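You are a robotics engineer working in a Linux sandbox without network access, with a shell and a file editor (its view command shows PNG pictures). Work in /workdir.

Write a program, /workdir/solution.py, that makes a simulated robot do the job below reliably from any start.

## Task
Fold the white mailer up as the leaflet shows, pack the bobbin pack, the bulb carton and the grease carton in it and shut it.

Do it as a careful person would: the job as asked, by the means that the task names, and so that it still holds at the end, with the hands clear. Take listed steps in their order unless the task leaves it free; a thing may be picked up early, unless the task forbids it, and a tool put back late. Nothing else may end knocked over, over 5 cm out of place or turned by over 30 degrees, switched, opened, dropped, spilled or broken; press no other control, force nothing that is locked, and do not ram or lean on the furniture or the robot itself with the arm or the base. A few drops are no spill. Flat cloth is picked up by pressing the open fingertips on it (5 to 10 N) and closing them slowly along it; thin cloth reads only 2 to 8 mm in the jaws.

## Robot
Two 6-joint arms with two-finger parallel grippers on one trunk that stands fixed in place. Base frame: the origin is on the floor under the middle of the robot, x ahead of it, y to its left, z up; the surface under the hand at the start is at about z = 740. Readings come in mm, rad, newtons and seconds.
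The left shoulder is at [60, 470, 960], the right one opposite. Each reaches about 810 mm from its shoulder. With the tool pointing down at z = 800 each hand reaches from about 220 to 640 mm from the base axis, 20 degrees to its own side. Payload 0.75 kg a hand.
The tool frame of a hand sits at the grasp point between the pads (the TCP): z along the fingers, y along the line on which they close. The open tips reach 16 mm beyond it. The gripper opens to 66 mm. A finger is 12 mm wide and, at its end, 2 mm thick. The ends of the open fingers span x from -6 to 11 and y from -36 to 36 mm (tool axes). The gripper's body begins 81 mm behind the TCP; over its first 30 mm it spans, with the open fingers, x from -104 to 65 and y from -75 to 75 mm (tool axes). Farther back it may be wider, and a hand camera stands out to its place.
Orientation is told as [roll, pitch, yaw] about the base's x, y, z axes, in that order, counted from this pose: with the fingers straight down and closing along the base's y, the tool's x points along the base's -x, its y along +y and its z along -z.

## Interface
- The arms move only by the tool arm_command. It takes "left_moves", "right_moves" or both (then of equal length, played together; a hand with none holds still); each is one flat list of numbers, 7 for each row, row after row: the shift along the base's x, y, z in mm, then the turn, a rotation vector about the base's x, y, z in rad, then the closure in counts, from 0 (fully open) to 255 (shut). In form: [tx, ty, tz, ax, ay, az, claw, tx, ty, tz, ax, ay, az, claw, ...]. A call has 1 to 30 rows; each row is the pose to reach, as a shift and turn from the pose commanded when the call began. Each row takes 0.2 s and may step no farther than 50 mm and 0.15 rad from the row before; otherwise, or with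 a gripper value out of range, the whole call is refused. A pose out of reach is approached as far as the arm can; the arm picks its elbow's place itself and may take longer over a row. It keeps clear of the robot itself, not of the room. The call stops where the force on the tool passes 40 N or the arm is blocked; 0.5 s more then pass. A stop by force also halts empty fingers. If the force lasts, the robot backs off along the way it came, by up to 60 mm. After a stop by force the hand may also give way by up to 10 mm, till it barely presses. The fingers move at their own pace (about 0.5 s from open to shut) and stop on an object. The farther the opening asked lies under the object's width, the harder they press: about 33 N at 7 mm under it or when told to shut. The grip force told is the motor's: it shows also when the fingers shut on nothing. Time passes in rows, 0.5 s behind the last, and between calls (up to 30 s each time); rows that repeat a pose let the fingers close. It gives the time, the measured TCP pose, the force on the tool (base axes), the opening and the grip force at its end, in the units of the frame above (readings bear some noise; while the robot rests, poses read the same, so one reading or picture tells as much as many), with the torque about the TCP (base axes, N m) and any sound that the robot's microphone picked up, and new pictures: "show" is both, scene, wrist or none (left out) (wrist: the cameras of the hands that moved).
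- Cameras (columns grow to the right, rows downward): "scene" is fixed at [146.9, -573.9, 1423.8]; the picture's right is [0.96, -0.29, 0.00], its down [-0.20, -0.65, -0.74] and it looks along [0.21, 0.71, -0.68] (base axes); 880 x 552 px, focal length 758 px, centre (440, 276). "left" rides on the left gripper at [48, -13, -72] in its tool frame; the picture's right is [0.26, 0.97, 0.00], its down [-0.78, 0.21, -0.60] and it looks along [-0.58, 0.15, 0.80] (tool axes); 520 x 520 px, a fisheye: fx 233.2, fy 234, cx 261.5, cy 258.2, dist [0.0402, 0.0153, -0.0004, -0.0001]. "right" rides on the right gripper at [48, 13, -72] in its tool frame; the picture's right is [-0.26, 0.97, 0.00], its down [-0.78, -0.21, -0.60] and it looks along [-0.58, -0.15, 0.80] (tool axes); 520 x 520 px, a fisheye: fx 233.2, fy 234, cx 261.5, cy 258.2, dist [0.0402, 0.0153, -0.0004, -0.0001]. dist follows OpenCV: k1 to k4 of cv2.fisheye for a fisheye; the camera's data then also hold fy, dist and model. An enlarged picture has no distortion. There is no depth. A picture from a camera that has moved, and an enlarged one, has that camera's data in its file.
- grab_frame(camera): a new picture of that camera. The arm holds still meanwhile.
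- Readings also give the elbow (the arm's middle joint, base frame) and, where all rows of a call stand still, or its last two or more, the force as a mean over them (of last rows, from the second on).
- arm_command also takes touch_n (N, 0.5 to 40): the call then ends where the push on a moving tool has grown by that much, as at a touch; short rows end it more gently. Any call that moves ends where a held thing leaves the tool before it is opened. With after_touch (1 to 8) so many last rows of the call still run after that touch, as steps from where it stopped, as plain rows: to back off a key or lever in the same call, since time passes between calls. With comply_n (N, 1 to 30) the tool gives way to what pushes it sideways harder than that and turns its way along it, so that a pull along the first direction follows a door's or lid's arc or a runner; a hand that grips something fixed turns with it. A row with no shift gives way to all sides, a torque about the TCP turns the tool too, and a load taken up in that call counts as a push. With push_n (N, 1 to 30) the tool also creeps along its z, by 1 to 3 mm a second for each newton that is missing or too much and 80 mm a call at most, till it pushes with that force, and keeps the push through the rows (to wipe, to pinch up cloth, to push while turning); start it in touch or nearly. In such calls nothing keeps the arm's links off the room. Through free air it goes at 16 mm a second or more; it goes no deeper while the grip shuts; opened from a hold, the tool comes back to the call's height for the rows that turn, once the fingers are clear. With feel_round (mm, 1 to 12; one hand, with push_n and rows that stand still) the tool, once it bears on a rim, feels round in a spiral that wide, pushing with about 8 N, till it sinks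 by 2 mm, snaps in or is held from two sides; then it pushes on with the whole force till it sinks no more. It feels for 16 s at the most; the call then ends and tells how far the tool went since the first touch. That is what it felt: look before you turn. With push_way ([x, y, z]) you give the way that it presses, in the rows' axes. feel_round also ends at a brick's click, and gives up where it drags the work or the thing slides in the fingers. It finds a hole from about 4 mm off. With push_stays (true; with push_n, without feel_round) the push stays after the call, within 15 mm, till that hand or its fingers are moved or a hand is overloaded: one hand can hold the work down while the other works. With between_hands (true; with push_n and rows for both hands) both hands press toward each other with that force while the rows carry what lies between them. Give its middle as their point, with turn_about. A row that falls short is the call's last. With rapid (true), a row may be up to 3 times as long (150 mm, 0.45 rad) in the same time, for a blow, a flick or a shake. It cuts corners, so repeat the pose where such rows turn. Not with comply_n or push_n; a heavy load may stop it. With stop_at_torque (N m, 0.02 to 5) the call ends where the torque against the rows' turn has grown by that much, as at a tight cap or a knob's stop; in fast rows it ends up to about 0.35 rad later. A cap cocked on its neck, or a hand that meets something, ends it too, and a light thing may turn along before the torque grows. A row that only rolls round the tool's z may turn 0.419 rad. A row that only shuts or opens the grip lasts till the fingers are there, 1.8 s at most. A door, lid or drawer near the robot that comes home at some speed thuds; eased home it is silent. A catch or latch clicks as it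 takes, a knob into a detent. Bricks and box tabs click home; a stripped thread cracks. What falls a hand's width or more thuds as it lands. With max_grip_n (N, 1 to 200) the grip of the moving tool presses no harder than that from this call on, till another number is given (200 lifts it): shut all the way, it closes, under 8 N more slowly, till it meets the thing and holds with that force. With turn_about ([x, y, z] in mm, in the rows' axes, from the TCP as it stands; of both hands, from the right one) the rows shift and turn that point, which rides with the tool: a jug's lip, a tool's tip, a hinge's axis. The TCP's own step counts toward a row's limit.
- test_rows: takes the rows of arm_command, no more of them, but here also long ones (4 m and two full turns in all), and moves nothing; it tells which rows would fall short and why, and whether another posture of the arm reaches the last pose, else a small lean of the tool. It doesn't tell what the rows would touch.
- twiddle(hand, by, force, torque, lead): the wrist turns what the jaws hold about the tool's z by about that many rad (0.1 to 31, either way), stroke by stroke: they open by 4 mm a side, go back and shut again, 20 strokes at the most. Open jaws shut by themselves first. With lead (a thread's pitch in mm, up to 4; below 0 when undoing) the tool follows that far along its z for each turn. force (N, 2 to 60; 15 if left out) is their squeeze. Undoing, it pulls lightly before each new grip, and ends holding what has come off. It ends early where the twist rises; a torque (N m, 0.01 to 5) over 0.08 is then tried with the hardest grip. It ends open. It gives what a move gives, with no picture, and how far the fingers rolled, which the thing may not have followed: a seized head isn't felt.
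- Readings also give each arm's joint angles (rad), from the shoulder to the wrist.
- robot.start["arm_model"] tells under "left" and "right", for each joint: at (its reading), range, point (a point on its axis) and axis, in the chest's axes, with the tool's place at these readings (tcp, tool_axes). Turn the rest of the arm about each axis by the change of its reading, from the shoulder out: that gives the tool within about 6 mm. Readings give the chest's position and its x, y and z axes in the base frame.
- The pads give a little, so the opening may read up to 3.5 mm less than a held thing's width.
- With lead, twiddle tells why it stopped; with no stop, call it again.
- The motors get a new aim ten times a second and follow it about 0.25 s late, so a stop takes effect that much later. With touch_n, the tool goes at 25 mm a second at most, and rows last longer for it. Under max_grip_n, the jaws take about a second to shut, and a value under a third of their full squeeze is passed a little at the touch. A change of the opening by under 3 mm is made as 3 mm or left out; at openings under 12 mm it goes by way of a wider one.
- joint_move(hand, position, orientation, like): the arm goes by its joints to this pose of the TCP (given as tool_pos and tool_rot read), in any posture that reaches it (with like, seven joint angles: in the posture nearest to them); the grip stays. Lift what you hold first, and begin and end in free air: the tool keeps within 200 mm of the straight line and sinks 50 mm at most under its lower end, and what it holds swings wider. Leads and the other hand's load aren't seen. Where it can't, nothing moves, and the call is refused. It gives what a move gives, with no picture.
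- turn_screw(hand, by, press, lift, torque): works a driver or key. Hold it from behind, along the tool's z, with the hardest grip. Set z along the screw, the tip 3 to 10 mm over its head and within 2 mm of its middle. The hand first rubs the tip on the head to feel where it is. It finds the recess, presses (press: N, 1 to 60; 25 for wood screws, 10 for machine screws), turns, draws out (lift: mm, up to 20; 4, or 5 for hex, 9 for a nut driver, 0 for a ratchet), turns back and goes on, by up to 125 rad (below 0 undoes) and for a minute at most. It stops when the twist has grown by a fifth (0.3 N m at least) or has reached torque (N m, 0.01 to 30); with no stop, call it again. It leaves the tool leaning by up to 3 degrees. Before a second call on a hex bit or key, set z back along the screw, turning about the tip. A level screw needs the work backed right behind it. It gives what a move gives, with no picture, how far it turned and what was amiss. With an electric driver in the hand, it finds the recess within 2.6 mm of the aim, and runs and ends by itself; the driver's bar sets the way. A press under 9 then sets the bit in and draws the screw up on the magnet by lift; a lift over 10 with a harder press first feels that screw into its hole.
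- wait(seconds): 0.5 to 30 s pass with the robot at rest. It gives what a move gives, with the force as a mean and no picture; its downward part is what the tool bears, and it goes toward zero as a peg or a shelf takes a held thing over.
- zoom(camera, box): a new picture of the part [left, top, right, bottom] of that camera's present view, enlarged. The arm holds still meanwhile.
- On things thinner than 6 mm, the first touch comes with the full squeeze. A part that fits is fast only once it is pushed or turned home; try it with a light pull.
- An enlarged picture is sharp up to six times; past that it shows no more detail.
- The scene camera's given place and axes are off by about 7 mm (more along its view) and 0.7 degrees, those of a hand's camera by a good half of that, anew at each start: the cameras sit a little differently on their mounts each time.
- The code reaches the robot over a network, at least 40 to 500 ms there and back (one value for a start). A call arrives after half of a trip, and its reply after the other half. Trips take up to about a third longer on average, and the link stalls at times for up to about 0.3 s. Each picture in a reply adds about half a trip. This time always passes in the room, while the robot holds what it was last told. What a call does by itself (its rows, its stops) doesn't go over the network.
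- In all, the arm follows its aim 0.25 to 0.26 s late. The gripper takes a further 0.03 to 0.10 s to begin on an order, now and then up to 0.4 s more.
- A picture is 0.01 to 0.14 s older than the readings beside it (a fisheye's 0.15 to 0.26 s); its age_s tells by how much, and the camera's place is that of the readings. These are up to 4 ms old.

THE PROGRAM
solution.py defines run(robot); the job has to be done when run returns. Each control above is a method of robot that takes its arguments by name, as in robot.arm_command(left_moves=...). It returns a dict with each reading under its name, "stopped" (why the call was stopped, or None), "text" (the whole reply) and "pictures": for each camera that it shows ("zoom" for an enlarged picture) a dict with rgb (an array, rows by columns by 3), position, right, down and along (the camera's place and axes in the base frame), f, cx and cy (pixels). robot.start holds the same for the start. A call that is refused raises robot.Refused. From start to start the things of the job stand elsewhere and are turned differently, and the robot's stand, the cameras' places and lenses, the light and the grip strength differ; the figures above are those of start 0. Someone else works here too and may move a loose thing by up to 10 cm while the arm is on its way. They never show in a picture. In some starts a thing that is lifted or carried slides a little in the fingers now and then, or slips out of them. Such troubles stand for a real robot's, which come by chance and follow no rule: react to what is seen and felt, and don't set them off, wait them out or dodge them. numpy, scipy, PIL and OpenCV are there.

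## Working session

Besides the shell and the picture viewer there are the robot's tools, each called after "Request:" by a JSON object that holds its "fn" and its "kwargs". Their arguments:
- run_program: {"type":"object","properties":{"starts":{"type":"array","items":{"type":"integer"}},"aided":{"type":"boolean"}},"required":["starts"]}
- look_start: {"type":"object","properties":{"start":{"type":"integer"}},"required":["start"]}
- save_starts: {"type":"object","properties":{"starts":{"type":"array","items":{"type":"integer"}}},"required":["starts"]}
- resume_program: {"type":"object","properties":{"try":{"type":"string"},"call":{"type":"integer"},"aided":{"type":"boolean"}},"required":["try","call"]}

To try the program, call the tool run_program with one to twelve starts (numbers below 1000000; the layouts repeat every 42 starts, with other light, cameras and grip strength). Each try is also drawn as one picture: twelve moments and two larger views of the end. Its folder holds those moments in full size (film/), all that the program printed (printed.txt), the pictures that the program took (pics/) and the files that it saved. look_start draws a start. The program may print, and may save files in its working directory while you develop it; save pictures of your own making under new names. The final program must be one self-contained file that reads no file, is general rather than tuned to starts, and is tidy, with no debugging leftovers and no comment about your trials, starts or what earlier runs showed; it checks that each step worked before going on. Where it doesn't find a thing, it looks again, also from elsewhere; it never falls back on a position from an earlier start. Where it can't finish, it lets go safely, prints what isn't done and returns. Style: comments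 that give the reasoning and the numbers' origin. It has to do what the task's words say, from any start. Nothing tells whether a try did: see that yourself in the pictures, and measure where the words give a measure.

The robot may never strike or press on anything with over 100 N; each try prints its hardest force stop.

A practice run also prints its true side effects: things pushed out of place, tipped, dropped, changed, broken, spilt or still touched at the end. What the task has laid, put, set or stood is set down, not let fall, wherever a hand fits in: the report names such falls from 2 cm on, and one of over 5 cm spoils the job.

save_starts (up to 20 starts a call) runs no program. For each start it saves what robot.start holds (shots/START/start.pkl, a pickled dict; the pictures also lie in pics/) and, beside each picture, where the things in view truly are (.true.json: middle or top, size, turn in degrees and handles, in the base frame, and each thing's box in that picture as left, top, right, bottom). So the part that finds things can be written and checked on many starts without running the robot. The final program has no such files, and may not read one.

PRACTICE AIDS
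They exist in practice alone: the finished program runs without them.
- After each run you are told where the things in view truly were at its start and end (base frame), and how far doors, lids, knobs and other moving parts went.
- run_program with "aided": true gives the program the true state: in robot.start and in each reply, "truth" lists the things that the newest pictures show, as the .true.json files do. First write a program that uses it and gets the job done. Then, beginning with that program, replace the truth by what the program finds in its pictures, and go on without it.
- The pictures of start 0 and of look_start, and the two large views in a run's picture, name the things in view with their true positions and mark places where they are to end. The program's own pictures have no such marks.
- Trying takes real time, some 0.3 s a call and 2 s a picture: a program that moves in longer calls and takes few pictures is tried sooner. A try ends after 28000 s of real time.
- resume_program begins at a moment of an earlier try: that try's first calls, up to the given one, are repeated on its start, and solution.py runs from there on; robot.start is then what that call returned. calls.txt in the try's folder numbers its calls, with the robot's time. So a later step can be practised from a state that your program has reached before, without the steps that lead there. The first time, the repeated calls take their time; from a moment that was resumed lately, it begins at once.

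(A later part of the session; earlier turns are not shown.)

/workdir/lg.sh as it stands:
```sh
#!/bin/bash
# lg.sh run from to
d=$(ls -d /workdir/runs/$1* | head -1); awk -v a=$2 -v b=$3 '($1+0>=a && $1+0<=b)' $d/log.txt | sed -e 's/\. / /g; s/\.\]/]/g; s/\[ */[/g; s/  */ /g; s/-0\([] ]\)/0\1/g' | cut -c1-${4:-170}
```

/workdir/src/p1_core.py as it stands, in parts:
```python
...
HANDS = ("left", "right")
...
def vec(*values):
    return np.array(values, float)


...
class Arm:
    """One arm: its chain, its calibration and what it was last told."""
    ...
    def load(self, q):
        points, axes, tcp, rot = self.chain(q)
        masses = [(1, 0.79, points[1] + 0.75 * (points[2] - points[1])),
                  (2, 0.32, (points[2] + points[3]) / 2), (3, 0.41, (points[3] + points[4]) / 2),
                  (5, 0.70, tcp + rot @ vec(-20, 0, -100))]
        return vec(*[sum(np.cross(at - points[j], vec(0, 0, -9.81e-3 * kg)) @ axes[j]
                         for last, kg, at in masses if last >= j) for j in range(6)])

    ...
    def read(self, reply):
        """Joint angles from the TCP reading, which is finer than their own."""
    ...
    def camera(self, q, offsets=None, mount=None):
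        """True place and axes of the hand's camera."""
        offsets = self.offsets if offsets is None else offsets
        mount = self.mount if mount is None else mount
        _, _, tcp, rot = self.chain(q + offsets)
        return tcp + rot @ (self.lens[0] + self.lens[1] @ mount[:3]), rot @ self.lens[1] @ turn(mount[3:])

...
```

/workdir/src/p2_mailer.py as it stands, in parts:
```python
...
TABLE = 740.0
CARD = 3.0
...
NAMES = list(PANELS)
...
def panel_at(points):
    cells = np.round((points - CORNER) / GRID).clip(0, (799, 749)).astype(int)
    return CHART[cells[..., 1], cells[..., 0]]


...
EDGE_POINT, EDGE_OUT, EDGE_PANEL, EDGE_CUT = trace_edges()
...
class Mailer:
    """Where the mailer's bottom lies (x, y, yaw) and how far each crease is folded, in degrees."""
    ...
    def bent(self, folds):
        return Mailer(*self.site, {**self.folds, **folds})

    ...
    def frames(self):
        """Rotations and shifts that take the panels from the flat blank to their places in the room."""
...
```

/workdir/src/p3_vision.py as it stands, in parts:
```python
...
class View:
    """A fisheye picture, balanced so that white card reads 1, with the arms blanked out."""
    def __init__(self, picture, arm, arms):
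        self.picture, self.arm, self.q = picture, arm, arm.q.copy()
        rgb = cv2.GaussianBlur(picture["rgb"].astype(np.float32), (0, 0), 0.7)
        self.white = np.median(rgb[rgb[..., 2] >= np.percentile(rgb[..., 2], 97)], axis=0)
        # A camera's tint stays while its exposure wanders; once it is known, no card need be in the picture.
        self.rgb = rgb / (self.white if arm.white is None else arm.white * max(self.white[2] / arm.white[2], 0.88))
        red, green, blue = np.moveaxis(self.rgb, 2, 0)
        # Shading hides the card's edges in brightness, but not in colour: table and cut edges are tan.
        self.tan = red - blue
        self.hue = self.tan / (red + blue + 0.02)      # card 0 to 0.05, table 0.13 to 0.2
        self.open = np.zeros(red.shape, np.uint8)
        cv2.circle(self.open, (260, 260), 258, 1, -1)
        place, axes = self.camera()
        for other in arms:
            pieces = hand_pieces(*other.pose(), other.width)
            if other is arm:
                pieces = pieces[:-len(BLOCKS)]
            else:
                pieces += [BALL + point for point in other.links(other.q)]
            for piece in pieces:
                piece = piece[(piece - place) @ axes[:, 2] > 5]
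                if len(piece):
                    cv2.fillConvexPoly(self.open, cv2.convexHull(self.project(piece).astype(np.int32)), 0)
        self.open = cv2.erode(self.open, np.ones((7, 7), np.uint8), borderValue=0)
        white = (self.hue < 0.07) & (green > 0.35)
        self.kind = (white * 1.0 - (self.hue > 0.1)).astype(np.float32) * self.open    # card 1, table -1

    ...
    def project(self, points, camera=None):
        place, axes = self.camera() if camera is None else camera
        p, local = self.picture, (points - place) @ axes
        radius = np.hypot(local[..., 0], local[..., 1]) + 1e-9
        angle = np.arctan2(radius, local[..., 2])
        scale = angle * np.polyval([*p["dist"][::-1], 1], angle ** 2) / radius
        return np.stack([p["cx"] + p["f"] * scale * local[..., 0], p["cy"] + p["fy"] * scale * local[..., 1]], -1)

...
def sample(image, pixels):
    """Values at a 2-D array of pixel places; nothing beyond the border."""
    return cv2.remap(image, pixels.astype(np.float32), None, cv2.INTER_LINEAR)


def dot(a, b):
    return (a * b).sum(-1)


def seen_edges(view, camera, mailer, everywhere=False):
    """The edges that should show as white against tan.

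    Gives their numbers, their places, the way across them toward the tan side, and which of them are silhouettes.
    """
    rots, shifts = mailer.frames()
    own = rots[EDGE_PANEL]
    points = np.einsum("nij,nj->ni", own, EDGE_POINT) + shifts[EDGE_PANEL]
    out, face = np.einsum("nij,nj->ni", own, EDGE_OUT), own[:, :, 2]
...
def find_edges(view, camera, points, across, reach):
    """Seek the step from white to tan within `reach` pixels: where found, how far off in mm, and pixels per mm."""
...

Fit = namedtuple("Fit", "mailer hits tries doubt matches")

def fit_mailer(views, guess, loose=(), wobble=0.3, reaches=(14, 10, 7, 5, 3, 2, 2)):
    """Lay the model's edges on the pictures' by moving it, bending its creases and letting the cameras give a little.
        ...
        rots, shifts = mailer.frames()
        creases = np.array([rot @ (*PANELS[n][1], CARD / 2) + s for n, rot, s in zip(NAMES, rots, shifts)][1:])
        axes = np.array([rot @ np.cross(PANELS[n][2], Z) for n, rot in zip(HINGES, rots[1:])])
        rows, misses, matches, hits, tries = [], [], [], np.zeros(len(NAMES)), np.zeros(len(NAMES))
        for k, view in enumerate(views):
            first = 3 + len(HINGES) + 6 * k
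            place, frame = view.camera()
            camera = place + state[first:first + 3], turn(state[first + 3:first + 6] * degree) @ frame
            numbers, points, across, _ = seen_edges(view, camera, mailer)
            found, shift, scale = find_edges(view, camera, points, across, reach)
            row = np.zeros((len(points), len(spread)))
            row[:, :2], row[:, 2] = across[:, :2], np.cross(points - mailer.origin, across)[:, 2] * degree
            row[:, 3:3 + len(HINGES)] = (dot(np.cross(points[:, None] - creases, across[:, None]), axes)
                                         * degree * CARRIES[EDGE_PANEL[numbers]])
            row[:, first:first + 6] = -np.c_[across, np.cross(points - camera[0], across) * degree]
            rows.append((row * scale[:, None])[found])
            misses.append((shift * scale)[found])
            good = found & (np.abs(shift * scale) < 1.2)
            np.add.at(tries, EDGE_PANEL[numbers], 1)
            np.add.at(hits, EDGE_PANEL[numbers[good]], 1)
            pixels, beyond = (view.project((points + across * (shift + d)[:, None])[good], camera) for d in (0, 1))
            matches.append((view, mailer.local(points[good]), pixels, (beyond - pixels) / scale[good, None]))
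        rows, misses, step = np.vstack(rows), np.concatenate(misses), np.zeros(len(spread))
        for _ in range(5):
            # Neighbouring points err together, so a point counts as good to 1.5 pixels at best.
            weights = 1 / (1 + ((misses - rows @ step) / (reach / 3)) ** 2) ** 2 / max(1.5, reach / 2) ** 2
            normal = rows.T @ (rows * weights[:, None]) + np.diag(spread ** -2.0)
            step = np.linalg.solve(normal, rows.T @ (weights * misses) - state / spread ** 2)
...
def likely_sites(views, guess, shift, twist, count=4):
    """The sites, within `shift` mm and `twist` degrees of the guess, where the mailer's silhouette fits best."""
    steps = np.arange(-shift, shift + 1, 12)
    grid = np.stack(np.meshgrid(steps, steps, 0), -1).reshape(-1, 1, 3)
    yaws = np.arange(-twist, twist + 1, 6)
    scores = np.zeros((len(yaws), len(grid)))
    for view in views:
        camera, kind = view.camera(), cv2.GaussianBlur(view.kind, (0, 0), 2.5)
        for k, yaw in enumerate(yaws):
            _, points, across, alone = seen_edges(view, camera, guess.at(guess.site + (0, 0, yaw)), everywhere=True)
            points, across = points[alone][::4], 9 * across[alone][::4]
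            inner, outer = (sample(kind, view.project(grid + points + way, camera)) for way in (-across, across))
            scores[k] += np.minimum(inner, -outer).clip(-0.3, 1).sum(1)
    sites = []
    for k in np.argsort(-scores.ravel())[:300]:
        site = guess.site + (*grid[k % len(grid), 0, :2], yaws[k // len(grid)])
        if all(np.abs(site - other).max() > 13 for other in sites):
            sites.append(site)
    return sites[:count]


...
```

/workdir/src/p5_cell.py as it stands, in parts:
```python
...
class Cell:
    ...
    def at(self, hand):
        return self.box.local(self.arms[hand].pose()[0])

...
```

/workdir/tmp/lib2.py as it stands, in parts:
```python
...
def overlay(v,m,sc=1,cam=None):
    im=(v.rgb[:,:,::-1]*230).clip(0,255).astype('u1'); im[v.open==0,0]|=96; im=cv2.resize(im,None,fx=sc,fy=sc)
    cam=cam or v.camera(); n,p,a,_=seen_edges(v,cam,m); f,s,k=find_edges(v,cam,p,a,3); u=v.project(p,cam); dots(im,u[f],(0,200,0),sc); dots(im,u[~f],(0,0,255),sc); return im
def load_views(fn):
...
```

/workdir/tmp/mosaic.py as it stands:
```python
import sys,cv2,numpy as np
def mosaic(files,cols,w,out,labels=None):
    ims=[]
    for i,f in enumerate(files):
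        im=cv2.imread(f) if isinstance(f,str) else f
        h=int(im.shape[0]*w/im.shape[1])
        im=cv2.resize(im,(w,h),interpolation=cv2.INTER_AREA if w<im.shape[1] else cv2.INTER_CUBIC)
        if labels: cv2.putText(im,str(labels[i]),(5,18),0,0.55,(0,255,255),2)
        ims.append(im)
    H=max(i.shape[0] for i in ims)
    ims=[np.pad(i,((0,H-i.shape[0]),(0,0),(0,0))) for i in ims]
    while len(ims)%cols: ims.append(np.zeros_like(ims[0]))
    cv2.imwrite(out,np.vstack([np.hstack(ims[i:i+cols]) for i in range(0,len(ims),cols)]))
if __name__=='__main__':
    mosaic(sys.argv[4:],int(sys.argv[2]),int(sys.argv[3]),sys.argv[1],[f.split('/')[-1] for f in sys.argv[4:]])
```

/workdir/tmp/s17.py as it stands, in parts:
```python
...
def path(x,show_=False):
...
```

```bash
cd /workdir && ./lg.sh 091 486 578 230 | sed -e 's/ feL.. beL.. oL.. tL.. iL..//; s/ feR.. beR.. oR.. tR.. iR..//; s/front[89][09] //;  s/back9[01] //' | grep -v "withdraw" | cut -c1-150
```

```text
486 take_flap l[-129.7 42.7 207.9] g40 F[-4 -7 1] [-2 0 0] t0 wL-2
487 take_flap l[-96.6 54.1 208.8] g37 F[-4 -8 1] [-2 0 0] t0 wL-2
487 SEE take_flap err [4.2 -3.5 -0.4] 
489 take_flap l[-42.8 52.7 187.6] g37 F[-5 -8 3] [0 0 0] t0 wL-2
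490 take_flap l[-41.5 53.9 186.8] g37 F[-4 -7 3] [0 0 0] t0 wL-2
491 take_flap l[-40.7 55.4 188 ] g2 F[2 3 7] [1 -1 0] t0 wL-2
492 fold_wing r[114.7 55.4 187.4] g42 F[4 -10 1] [1 -1 0] t0 wL-2
493 fold_wing r[132.8 90.1 121.5] g45 F[-1 0 2] [1 -1 0] t0 wL-2
494 fold_wing r[79.9 90.9 107.3] g45 F[4 -7 3] [1 -1 0] t0 wL-2
494 SEE fold_wing err [-1.8 3.6 -1.1] 
496 fold_wing r[88.9 76 107.6] g45 F[-6 15 -6] [0 0 0] t0 wL-2 wR5
497 fold_wing r[92.2 63.6 107.9] g45 F[-5 15 -7] [-4 2 -3] t0 wL-2 wR14
498 fold_wing r[87.9 51.4 107.9] g42 F[-1 13 -5] [-4 2 -3] t0 wL-2 wR44
499 fold_wing r[66.1 38.2 106.5] g45 F[-3 9 -6] [-2 1 -2] t0 wL-2 wR102
500 fold_wing r[56 42.4 105.4] g36 F[-2 6 -6] [0 0 0] t0 wL-2 wR126
501 fold_wing r[44.8 46.1 105.5] g19 F[8 -8 3] [0 0 0] t0 wL-2 wR153
503 fold_wing r[178.8 44.3 136.9] g44 F[-3 9 -5] [1 1 1] t0 wL-2 wR92
503 SEE fold_wing err [-0.6 -1.9 -0.6] 
505 take_flap r[97.7 54.8 208.1] g35 F[1 0 -6] [0 0 0] t0 wL-2 wR92
505 SEE take_flap err [-0.5 0.1 -0.8] 
507 take_flap r[42.6 53.9 188.6] g35 F[6 -7 3] [0 0 0] t0 wL-2 wR92
508 take_flap r[41.8 56 188.3] g35 F[5 -5 3] [0 0 0] t0 wL-2 wR92
509 take_flap r[41.8 52.7 186 ] g35 F[2 -2 2] [0 0 0] t0 wL-2 wR92
510 take_flap r[41.5 53.1 186.7] g35 F[-1 -1 3] [0 0 0] t0 wR92
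511 take_flap r[42.4 52.8 185.7] g35 F[3 -8 0] [0 0 0] t0 wR92
512 take_flap r[42.3 53.6 185.7] g2 F[4 -4 4] [0 -1 0] t0 wR92
513 leave_flap l[-40.8 54.4 187.9] g2 F[6 9 -5] [0 -1 0] t0 wR92
514 leave_flap l[-134.3 53.8 225.8] g34 F[4 8 -3] [1 -1 0] t0 wR92
515 fold_wing l[-131.9 92 120.5] g46 F[-4 -11 3] [1 -1 0] t0 wR92
516 fold_wing l[-81 89 107] g46 F[-6 -12 3] [1 -1 0] t0 wR92
516 SEE fold_wing err [-3 -3.1 -0.8] 
518 fold_wing l[-87.2 75.4 107.2] g46 F[5 13 -5] [0 0 0] t0 wL7 wR92
519 fold_wing l[-90.3 59.6 107.9] g46 F[2 12 -5] [-1 0 1] t0 wL37 wR92
520 fold_wing l[-86.1 48.4 107.4] g43 F[1 10 -6] [-1 -1 1] t0 wL58 wR92
521 fold_wing l[-70.5 45.8 106.3] g46 F[1 8 -6] [-1 -1 1] t0 wL94 wR92
522 fold_wing l[-56.5 42.2 105.9] g35 F[2 8 -6] [0 -1 0] t0 wL123 wR92
523 fold_wing l[-45.3 48.6 105.8] g15 F[-3 -3 4] [0 -2 1] t0 lid-2 flap2 wL156 wR92
525 fold_wing l[-179 46.4 137 ] g47 F[3 9 -4] [0 -2 0] t0 lid-2 flap2 wL90 wR92
525 SEE fold_wing err [0 -2.3 0.4] 
527 prefold l[-190.1 88.3 110 ] g0 F[-2 -12 3] [0 0 0] t0 lid-2 flap2 wL90 wR92
528 prefold r[40.3 29.6 175.9] g2 F[-1 1 7] [8 1 1] t0 lid7 flap43 wL90 wR92
529 prefold r[40.3 22.7 161.4] g2 F[-2 2 6] [10 1 2] t0 lid8 flap75 wL90 wR92
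531 prefold r[43.2 3.2 154.9] g2 F[-2 3 5] [11 -2 1] t0 back92 lid16 flap72 wL90 wR92
532 prefold r[43.7 -33.2 134.3] g2 F[-2 3 4] [9 -2 1] t2 back92 lid36 flap60 wL90 wR92
533 prefold r[42.2 -56.3 103.5] g2 F[4 -1 8] [7 -1 1] t1 back92 lid56 flap51 wL90 wR92
535 prefold r[42 -28.6 147.8] g2 F[1 -3 -2] [2 0 1] t0 lid31 flap47 wL90 wR92
536 leave_flap r[41.9 -28.4 148.1] g2 F[2 -2 0] [2 0 1] t0 lid31 flap47 wL90 wR92
537 leave_flap r[135 -66.8 156.1] g34 F[-3 2 -7] [2 0 1] t0 lid31 flap43 wL90 wR92
537 SEE prefold err [0.9 0.1 -0.5] 
540 shut l[-97.7 86.7 63.4] g0 F[-6 -12 4] [0 0 0] t0 lid31 flap43 wL90 wR92
541 shut l[-11.2 66.3 40.4] g0 F[-8 -12 4] [0 0 0] t0 lid31 flap43 wL90 wR92
542 shut l[-13 68.6 42.6] g0 F[-7 -14 5] [0 0 0] t0 lid31 flap43 wL90 wR92
543 shut l[-12.3 65.9 39.8] g0 F[-5 -8 4] [0 0 0] t0 lid31 flap43 wL90 wR92
544 shut l[-11.3 66.7 43.9] g0 F[6 9 -6] [0 0 0] t0 lid31 flap43 wL90 wR92
545 shut l[-12.1 67.2 42 ] g0 F[9 14 -6] [0 0 0] t0 lid31 flap43 wL90 wR92
546 shut l[-11 56.3 47.2] g0 F[9 15 -7] [-3 0 1] t0 lid31 flap43 wL90 wR92
546 SEE shut err [1 0.6 -0.7] 
549 shut r[73.7 -41.4 187.2] g37 F[4 -8 2] [0 0 0] t0 lid31 flap43 wL90 wR92
550 shut r[1.1 -11.5 178.7] g40 F[15 -13 -2] [0 0 0] t0 lid31 flap43 wL90 wR92
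551 shut r[-11.8 -4 178.5] g40 F[13 -9 -2] [0 0 0] t0 lid31 flap43 wL90 wR92
552 shut r[-11.9 -4.7 149.8] g40 F[-18 15 0] [0 0 0] t0 lid31 flap43 wL90 wR92
552 SEE shut err [-1.1 0.2 -0.3] 
554 shut r[-12.4 -18.6 126.7] g40 F[-16 12 0] [0 0 0] t0 lid46 flap45 wL90 wR92
555 shut r[-12.5 -38.2 104.3] g40 F[-14 12 0] [0 0 0] t0 lid57 flap45 wL90 wR92
556 shut l[-12.6 61.8 47.4] g0 F[1 6 -4] r[-14.5 -39.4 99 ] g37 F[-13 5 0] [2 1 -1] t0 lid61 flap55 wL90 wR92
557 shut l[-13.8 62.7 40.8] g0 F[2 7 1] r[-14.5 -34.8 97.5] g33 F[-11 2 1] [2 2 -1] t0 lid60 flap83 wL90 wR92
558 shut l[-13.9 63.6 46 ] g0 F[7 15 -6] r[-12.7 -26.9 98.5] g28 F[-6 -2 3] [4 1 1] t0 lid58 flap111 wL90 wR92
559 shut l[-13.1 63.9 44.4] g0 F[1 8 1] r[-12.5 -29.3 92.5] g28 F[-1 -4 6] [4 1 1] t0 lid62 flap112 wL90 wR92
560 shut l[-13.2 63.3 44 ] g0 F[3 10 -1] r[-9.5 -32.7 81.8] g28 F[-3 -3 6] [4 -1 3] t0 lid68 flap113 wL90 wR92
561 shut l[-13.6 62.2 42 ] g0 F[1 9 -2] r[-8.8 -35.3 68.7] g28 F[-2 -4 6] [3 -1 4] t0 lid76 flap114 wL90 wR92
562 shut l[-67.5 76.5 58.8] g0 F[8 12 -6] [13 1 7] t0 lid75 flap101 wL90 wR92
563 shut r[-10.6 -48 77.4] g45 F[10 -7 3] [13 1 7] t0 lid75 flap100 wL90 wR92
564 shut r[-9.9 -48.5 83.6] g45 F[11 -9 2] [13 1 7] t0 lid76 flap100 wL90 wR92
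565 shut r[-9.7 -50.9 75.1] g45 F[-3 3 4] [12 1 7] t0 lid81 flap97 wL89 wR92
566 shut r[-9.1 -51.9 68.2] g45 F[-2 2 4] [12 1 7] t0 lid85 flap94 wL89 wR92
567 shut r[-9.5 -52.1 60.1] g45 F[0 1 4] [12 1 7] t0 lid90 flap89 wL89 wR92
568 shut r[-9.1 -52.3 58.2] g45 F[-1 2 5] [12 1 7] t0 lid92 flap88 wL89 wR92
569 shut r[-9.1 -52.3 57.9] g45 F[-3 3 8] [12 1 7] t0 lid92 flap88 wL89 wR92
570 shut r[-9 -52.1 57.6] g45 F[2 -1 10] [12 1 7] t0 lid92 flap88 wL89 wR92
572 shut r[-9.7 -52.8 110.3] g45 F[1 0 -5] [12 0 8] t0 lid92 flap88 wL89 wR92
572 SEE shut err [-0.3 -1.1 -0.7] 
```

View /workdir/runs/091_start39/film.png

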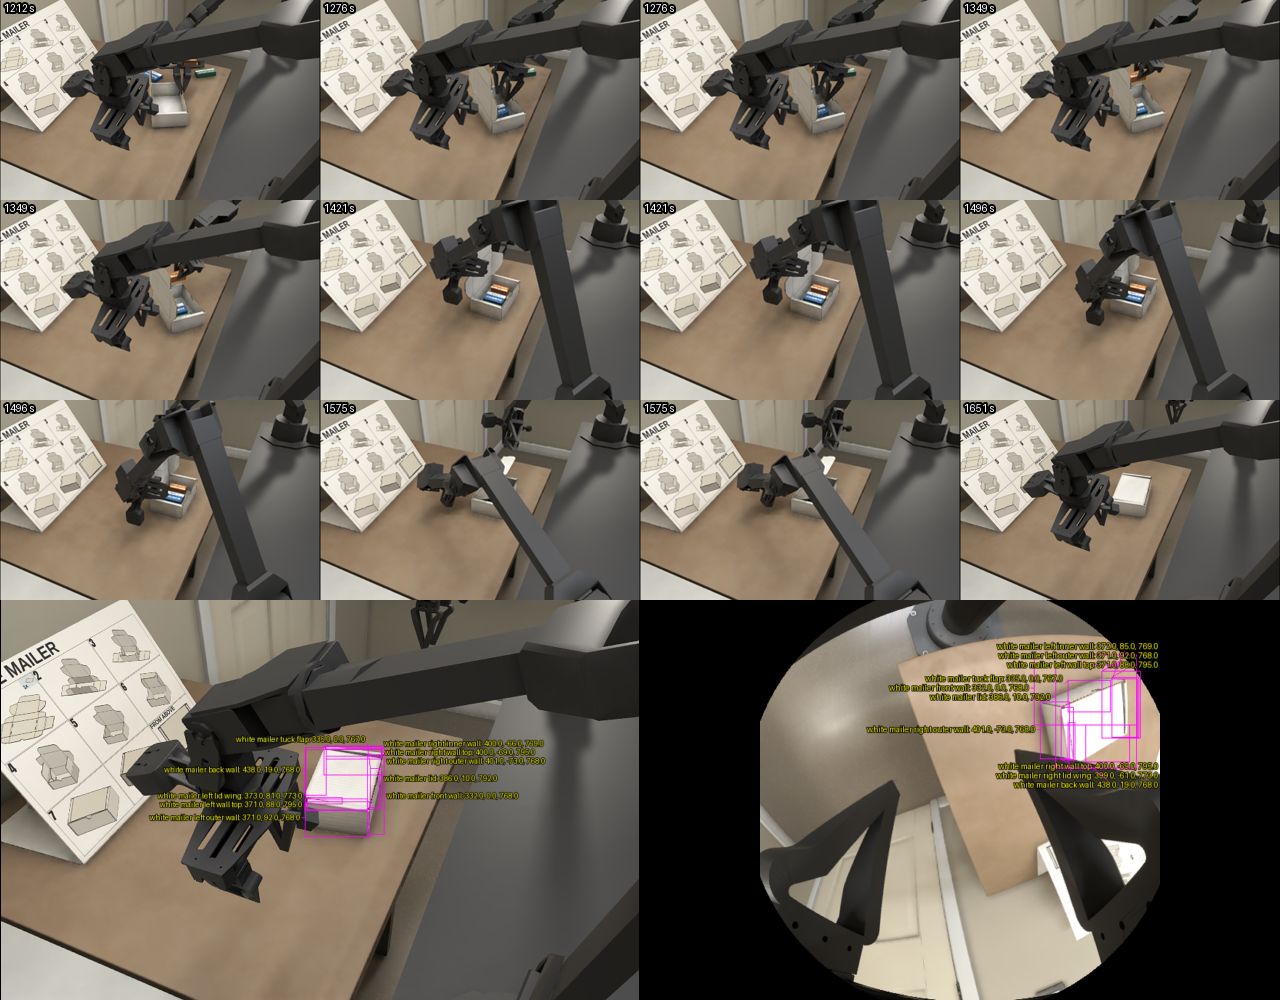

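```bash
cd /workdir && cat >> tmp/lib2.py <<'E'
def load_sees(*runs):
    out=[]
    for run in runs:
      for d in sorted(glob.glob(f'/workdir/runs/{run}*')):
        if not os.path.exists(d+'/sees.pkl'): continue
        st,D=pickle.load(open(d+'/sees.pkl','rb'))
        for e in D:
            arms={h:Arm(h,st) for h in HANDS}; V=[]
            for h in HANDS:
                c=e['cal'][h]; arms[h].offsets,arms[h].mount=c[:2]; arms[h].white=c[2] if len(c)>2 else {'left':vec(230,236,230),'right':vec(240,234,221)}[h]
            for h,pic,S in e['V']:
                for n,s in S.items(): arms[n].q,arms[n].width=s
                V.append(View(pic,arms[h],arms.values()))
            e['V']=V; e['run']=d.split('/')[-1]; e['G']=Mailer(*e['guess'][0],e['guess'][1]); e['T']=Mailer(*e['true'][0],{**e['guess'][1],**e['true'][1]}); out.append(e)
    return out
def sh(k): return k if isinstance(k,str) else ''.join(w[0] for w in k[0].split())+'LR'[k[1]>0]
E
cat > tmp/t14.py <<'E'
from lib2 import *
S=load_sees('084','085','086','087','089','091')
def score(V,m,reach=3):
    s=0
    for v in V:
        cam=v.camera(); n,p,a,_=seen_edges(v,cam,m); f,sh_,k=find_edges(v,cam,p,a,reach); s+=f.sum()-.4*len(f)
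    return s
for e in S:
    t0=time.time(); f=fit_mailer(e['V'],e['T']); t1=time.time()-t0
    out=''
    for n in e['k'].get('loose',{}):
        A=np.arange(-30,131,5); sc=np.array([score(e['V'],f.mailer.bent({n:a})) for a in A]); tr=e['T'].folds[n]
        near=np.abs(A-tr)<=12; out+=f" {sh(n)} {tr:.0f}:{A[sc.argmax()]} m{sc[near].max()-sc[~near].max():.0f}@{A[~near][sc[~near].argmax()]}"
    if out or f.hits.sum()<.6*f.tries.sum() or f.hits.sum()<60: print(e['run'][:3],e['n'],e['tag'][:10],''.join(v.arm.name[0] for v in e['V']),f"{f.hits.sum():.0f}/{f.tries.sum():.0f}",out)
print(t1)
E
python3 tmp/t14.py
```

```text
084 136 lift_wing lr 141/179  wL 22:25 m18@80
084 150 start_back lr 147/204  back 42:40 m45@55 lid 0:-10 m1@15 wL 52:40 m0@65
084 153 drag r 65/132 
084 176 nip_front_ lr 222/237  front 3:5 m67@25
084 191 nip_front_ lr 197/224  front 22:25 m46@10
084 203 front_wall lr 112/144  front 87:80 m12@105
084 224 finish_bac lr 104/251 
084 230 finish_bac r 12/66  back 46:35 m1@30
084 239 finish_bac lr 107/206  back 52:50 m26@65
084 267 ear lr 157/217  beL 67:55 m0@105
084 276 ear lr 199/283  feL 85:85 m9@100
084 292 ear lr 172/224  beR 70:45 m-2@45
084 301 ear lr 172/225  feR 23:25 m12@120
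084 318 roll_wall r 76/148 
084 334 lock_wall r 105/118  oR 0:0 m34@-15 tR 61:60 m17@-20 iR 1:0 m22@-15
084 357 flatten_wi l 107/166  wL 59:50 m0@100
084 362 roll_wall l 53/100 
084 378 lock_wall l 63/149  oL 51:50 m21@80 tL 46:45 m3@95 iL 2:0 m11@55
085 223 lift_back_ lr 92/250 
085 232 lift_back_ lr 72/307  back 61:40 m-8@40
085 237 press_back lr 87/319 
085 248 press_back lr 150/237  back 88:85 m27@75
086 276 ear lr 209/256  beL 81:80 m0@115
086 285 ear lr 199/257  feL 85:85 m8@15
086 294 ear lr 151/252 
086 301 ear lr 185/238  beR 85:95 m2@110
086 310 ear lr 171/238  feR 25:25 m3@120
086 325 roll_wall r 69/131 
086 341 lock_wall r 91/115  oR -2:0 m39@110 tR 93:90 m5@20 iR 1:0 m28@105
086 365 flatten_wi l 105/160  wL 46:80 m-1@80
086 370 roll_wall l 55/93 
086 386 lock_wall l 59/143  oL 50:50 m12@80 tL 38:40 m2@95 iL 6:65 m-4@65
087 276 ear lr 200/254  beL 83:115 m-1@115
087 285 ear lr 202/260  feL 85:85 m8@130
087 294 ear lr 143/241 
087 301 ear lr 176/233  beR 86:115 m-0@115
087 310 ear lr 198/247  feR 80:85 m5@95
087 327 roll_wall r 59/116 
087 343 lock_wall r 51/60  oR 51:50 m27@85 tR 37:40 m25@55 iR 68:70 m14@80
087 369 flatten_wi l 122/147  wL 5:5 m5@25
087 389 lock_wall l 7/68  oL 90:85 m16@75 tL 80:-5 m-1@-5 iL 99:-30 m0@-30
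089 326 square_lid r 139/210  wR -0:-10 m2@-15 back 89:90 m25@75
089 332 roll_wall r 65/113 
089 348 lock_wall r 41/77  oR 90:90 m27@105 tR 81:90 m0@-15 iR 98:10 m-1@10
089 377 square_lid l 104/178  wL -2:-10 m0@-15 back 89:90 m16@75
089 383 roll_wall l 54/92 
089 399 lock_wall l 9/64  oL 90:85 m17@75 tL 81:-15 m-3@-15 iL 98:30 m-0@30
091 415 grab r 53/83 
091 478 grab r 51/80 
091 487 take_flap l 22/133 
091 494 fold_wing r 12/137 
091 503 fold_wing r 78/174  wR 92:100 m2@105
091 505 take_flap r 34/135 
091 516 fold_wing l 8/139 
091 525 fold_wing l 91/135  wL 90:90 m5@105
091 537 prefold lr 214/353  lid 31:30 m47@15 flap 43:40 m15@-20
091 572 shut lr 125/239  lid 92:90 m19@105
0.24246978759765625
```

```bash
cd /workdir && cat > tmp/t15.py <<'E'
from lib2 import *
want=[a.split(':') for a in sys.argv[3:]]; ims=[];L=[]
for r in sorted({w[0] for w in want}):
  for e in load_sees(r):
    for w in want:
      if w[0]==r and int(w[1])==e['n']:
        for v in e['V']:
            if len(w)<3 or v.arm.name[0] in w[2]: ims.append(overlay(v,e['T'])); L.append(f"{r}:{e['n']}{v.arm.name[0]} {e['tag']}")
mosaic(ims,int(sys.argv[1]),int(sys.argv[2]),'/workdir/tmp/m.png',L)
E
python3 tmp/t15.py 3 520 085:232 087:276:l 087:389 091:494 091:505
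```

```text
(no output)
```

View /workdir/tmp/m.png

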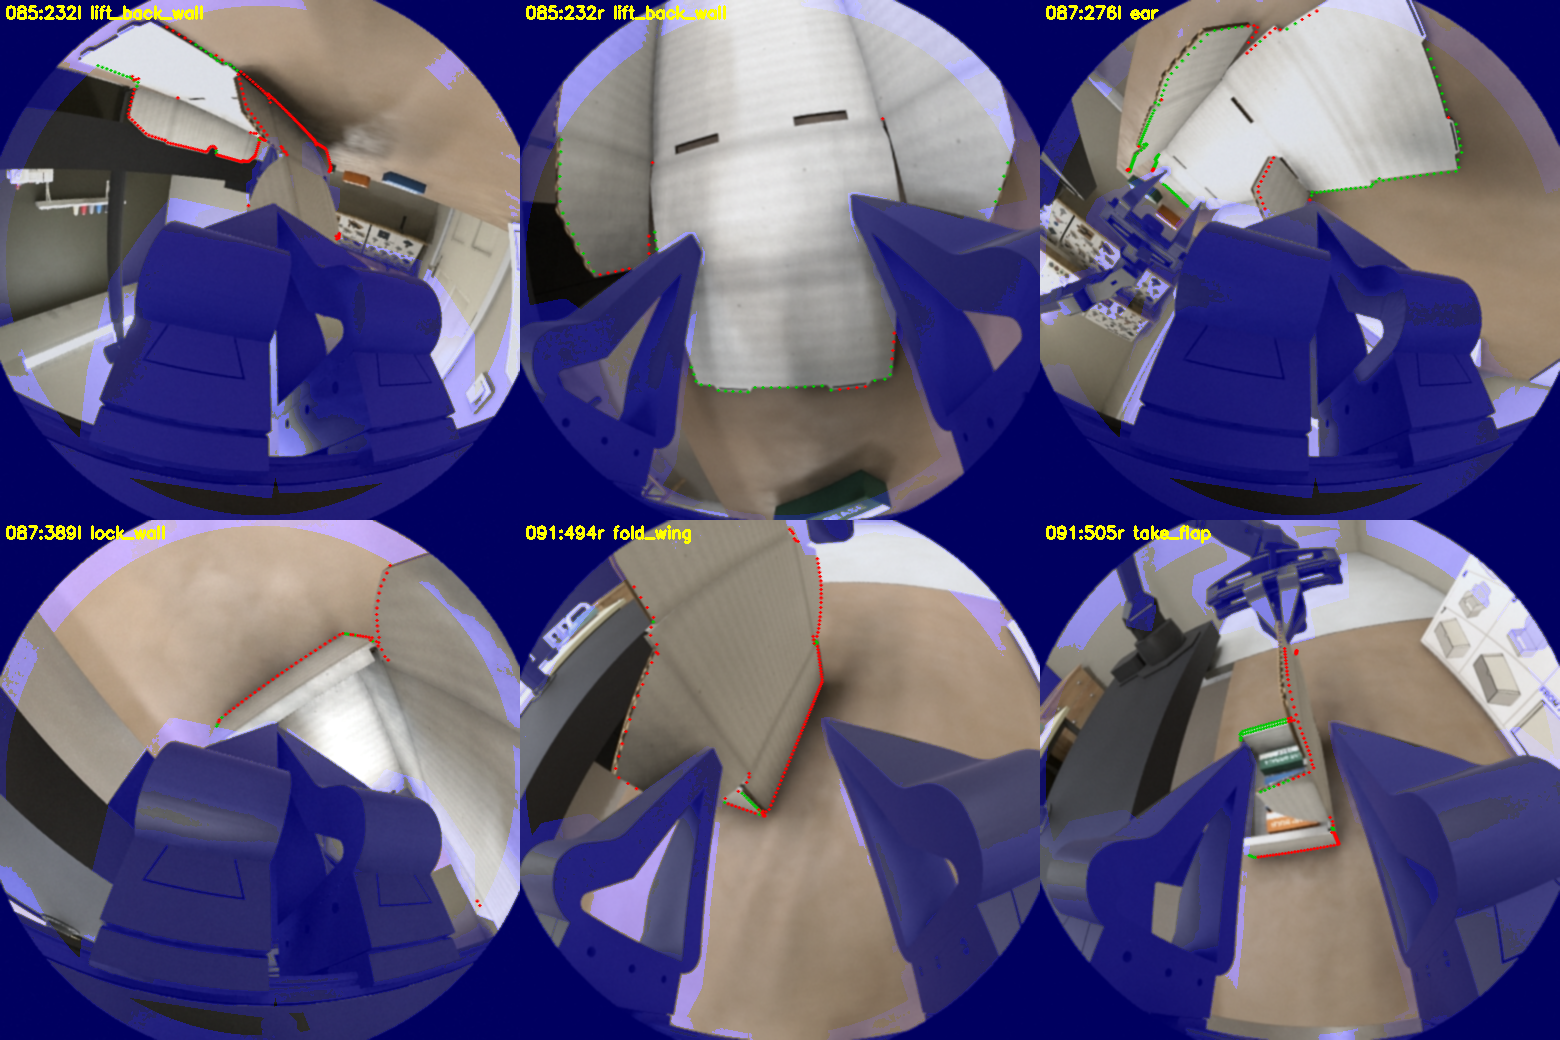

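```bash
cd /workdir && cp -r src tmp/src_bak1 && python3 - <<'E'
p='src/p3_vision.py'; s=open(p).read()
a=s.index('def seen_edges'); b=s.index('Fit = namedtuple')
s=s[:a]+'''# Edge points: their panels, their places, the way across them away from the card, how wide the cut card's tan flutes
# look beyond them, whether they are the whole mailer's silhouette, and whether they lie on the table.
Edges = namedtuple("Edges", "panel point across band alone lying")


def seen_edges(view, camera, mailer, everywhere=False):
    """The mailer's edges that should show in a view."""
    rots, shifts = mailer.frames()
    own = rots[EDGE_PANEL]
    points = np.einsum("nij,nj->ni", own, EDGE_POINT) + shifts[EDGE_PANEL]
    out, face = np.einsum("nij,nj->ni", own, EDGE_OUT), own[:, :, 2]
    lying = (face[:, 2] > 0.95) & (points[:, 2] < TABLE + 10)
    ray = camera[0] - points
    far = np.linalg.norm(ray, axis=1)
    ray /= far[:, None]
    face = face * np.sign(dot(face, ray))[:, None]
    facing = dot(out, ray)
    across = np.cross(ray, np.cross(face, out))
    across *= (np.sign(dot(across, out - face * (facing > 0)[:, None])) / np.linalg.norm(across, axis=1))[:, None]
    points = points + face * np.where(EDGE_CUT | (facing < 0), CARD / 2, -CARD / 2)[:, None]
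    band = np.where(EDGE_CUT, -CARD * dot(face, across), 0).clip(0)
    eye = np.einsum("kj,kji->ki", camera[0] - shifts, rots)[:, None]
    number = np.arange(len(NAMES))[:, None]

    def behind(step):
        """How far behind the edge the first other panel is met when looking `step` mm past it."""
        rays = (points + step * across - camera[0]) @ rots
        t = (CARD / 2 - eye[..., 2]) / (rays[..., 2] + 1e-9)
        on = panel_at(eye[..., :2] + t[..., None] * rays[..., :2]) == number
        return (np.where(on & (t > 0) & (number != EDGE_PANEL), t, np.inf).min(0) - 1) * far

    beyond = behind(3.5)
    flutes = (band * view.picture["f"] / far > 1.2) & (behind(2) > 0)
    shown = (beyond > np.where(EDGE_CUT & ~lying, 10, 1000)) | flutes
    shown &= (behind(-2) > 0) & ((dot(face, ray) > 0.15) | (facing > 0))
    shown &= everywhere or sample(view.open, view.project(points, camera)[None])[0] > 0
    return Edges(*(column[shown] for column in (EDGE_PANEL, points, across, band, np.isinf(beyond), lying)))


def find_edges(view, camera, edges, reach):
    """Seek the edges within `reach` pixels: which are found, how far off in mm, and pixels per mm."""
    if not len(edges.point):
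        return np.zeros(0, bool), np.zeros(0), np.zeros(0)
    pixels = view.project(edges.point, camera)
    way = view.project(edges.point + edges.across, camera) - pixels
    scale = np.linalg.norm(way, axis=1)
    way = (way / scale[:, None])[:, None]
    steps = np.arange(-reach - 1, reach + 1.01, 0.5)
    lines = pixels[:, None] + steps[None, :, None] * way

    def change(image, places):
        return sample(image, places + way) - sample(image, places - way)

    def contrast(places):
        along = 1.5 * way[..., ::-1] * (1, -1)
        return np.linalg.norm(sum(change(view.tone, places + k * along) for k in (-1, 0, 1)), axis=2) / 3

    # Lying card is white and ends in tan. Raised card takes on the table's colour, so there any step will do,
    # and best one on each side of the flutes.
    steep = [np.log1p(contrast(lines + shift) / 0.05) for shift in (0, (edges.band * scale)[:, None, None] * way)]
    rise = np.where(edges.lying[:, None], change(view.tan, lines) / 0.025, (steep[0] + steep[1]) / 1.2)
    peak = (rise > 1) & (~edges.lying[:, None] | (sample(view.kind, lines - 2.5 * way) > 0.3))
    peak[:, 2:-2] &= rise[:, 2:-2] >= np.maximum(rise[:, 1:-3], rise[:, 3:-1])
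    best = 2 + (np.minimum(rise, 2.4) * peak * np.exp(-(steps / reach) ** 2))[:, 2:-2].argmax(1)
    rows = np.arange(len(best))
    a, b, c = rise[rows, best - 1], rise[rows, best], rise[rows, best + 1]
    shift = steps[best] + 0.5 * np.clip(0.5 * (a - c) / np.minimum(a - 2 * b + c, -1e-6), -1, 1)
    return peak[rows, best], shift / scale, scale


'''+s[b:]
s=s.replace('''            numbers, points, across, _ = seen_edges(view, camera, mailer)
            found, shift, scale = find_edges(view, camera, points, across, reach)
''','''            edges = panels, points, across, *_ = seen_edges(view, camera, mailer)
            found, shift, scale = find_edges(view, camera, edges, reach)
''')
s=s.replace("CARRIES[EDGE_PANEL[numbers]]","CARRIES[panels]").replace("np.add.at(tries, EDGE_PANEL[numbers], 1)","np.add.at(tries, panels, 1)").replace("np.add.at(hits, EDGE_PANEL[numbers[good]], 1)","np.add.at(hits, panels[good], 1)")
s=s.replace('''            _, points, across, alone = seen_edges(view, camera, guess.at(guess.site + (0, 0, yaw)), everywhere=True)
            points, across = points[alone][::4], 9 * across[alone][::4]
''','''            edges = seen_edges(view, camera, guess.at(guess.site + (0, 0, yaw)), everywhere=True)
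            points, across = edges.point[edges.alone][::4], 9 * edges.across[edges.alone][::4]
''')
s=s.replace('''        self.open = np.zeros(red.shape, np.uint8)
''','''        self.tone = np.dstack([np.log(green + 0.05), 1.3 * np.log((red + 0.05) / (blue + 0.05))])
        self.open = np.zeros(red.shape, np.uint8)
''')
s=s.replace("return cv2.remap(image, pixels.astype(np.float32), None, cv2.INTER_LINEAR)","return cv2.remap(image, pixels.astype(np.float32), None, cv2.INTER_LINEAR)")
open(p,'w').write(s)
p='tmp/lib2.py'; s=open(p).read()
s=s.replace("n,p,a,_=seen_edges(v,cam,m); f,s,k=find_edges(v,cam,p,a,3); u=v.project(p,cam)","E=seen_edges(v,cam,m); f,s,k=find_edges(v,cam,E,2); u=v.project(E.point,cam)")
open(p,'w').write(s)
p='tmp/t14.py'; s=open(p).read()
s=s.replace("n,p,a,_=seen_edges(v,cam,m); f,sh_,k=find_edges(v,cam,p,a,reach); s+=f.sum()-.4*len(f)","f,sh_,k=find_edges(v,cam,seen_edges(v,cam,m),reach); s+=f.sum()-.55*len(f)").replace("reach=3","reach=2").replace("np.arange(-30,131,5)","np.arange(-30,131,3)")
open(p,'w').write(s)
E
python3 tmp/t14.py; python3 tmp/t15.py 3 520 085:232 087:276:l 087:389 091:494 091:505
```

```text
084 136 lift_wing lr 143/179  wL 22:21 m17@63
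084 150 start_back lr 153/208  back 42:42 m44@54 lid 0:-6 m4@-12 wL 52:42 m0@66
084 153 drag r 67/132 
084 176 nip_front_ lr 223/246  front 3:3 m62@18
084 191 nip_front_ lr 216/224  front 22:21 m77@105
084 203 front_wall lr 130/143  front 87:87 m29@105
084 230 finish_bac r 12/66  back 46:36 m1@33
084 239 finish_bac lr 174/219  back 52:51 m20@39
084 267 ear lr 183/228  beL 67:39 m-2@39
084 276 ear lr 241/291  feL 85:84 m11@-6
084 292 ear lr 219/241  beR 70:69 m1@36
084 301 ear lr 211/228  feR 23:24 m16@54
084 334 lock_wall r 122/128  oR 0:0 m29@30 tR 61:63 m16@90 iR 1:3 m4@129
084 357 flatten_wi l 181/189  wL 59:42 m-1@42
084 378 lock_wall l 116/155  oL 51:51 m51@126 tL 46:48 m10@30 iL 2:0 m11@129
085 232 lift_back_ lr 261/302  back 61:63 m30@30
085 248 press_back lr 225/244  back 88:87 m41@75
086 276 ear lr 231/257  beL 81:84 m8@39
086 285 ear lr 250/273  feL 85:84 m9@-3
086 301 ear lr 243/269  beR 85:87 m1@99
086 310 ear lr 223/256  feR 25:27 m15@48
086 341 lock_wall r 117/128  oR -2:0 m12@129 tR 93:96 m11@117 iR 1:-3 m5@108
086 365 flatten_wi l 162/178  wL 46:42 m6@105
086 386 lock_wall l 141/151  oL 50:51 m7@120 tL 38:39 m40@129 iL 6:6 m21@-9
087 276 ear lr 229/261  beL 83:84 m8@39
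087 285 ear lr 261/282  feL 85:87 m10@-3
087 301 ear lr 244/265  beR 86:90 m2@99
087 310 ear lr 243/272  feR 80:81 m14@60
087 327 roll_wall r 77/143 
087 343 lock_wall r 66/77  oR 51:51 m47@87 tR 37:39 m35@51 iR 68:66 m18@54
087 369 flatten_wi l 153/164  wL 5:9 m3@21
087 389 lock_wall l 58/64  oL 90:90 m16@102 tL 80:54 m0@54 iL 99:-9 m-2@-9
089 326 square_lid r 235/253  wR -0:0 m5@45 back 89:90 m54@102
089 348 lock_wall r 74/77  oR 90:90 m28@105 tR 81:57 m0@57 iR 98:75 m0@75
089 377 square_lid l 178/193  wL -2:3 m14@87 back 89:90 m29@108
089 383 roll_wall l 55/94 
089 399 lock_wall l 59/64  oL 90:90 m14@102 tL 81:84 m0@60 iL 98:75 m0@75
091 415 grab r 56/84 
091 478 grab r 58/81 
091 503 fold_wing r 144/158  wR 92:90 m8@78
091 525 fold_wing l 145/164  wL 90:93 m11@60
091 537 prefold lr 362/395  lid 31:30 m90@3 flap 43:39 m18@30
091 572 shut lr 232/244  lid 92:90 m22@117
0.2273883819580078
```

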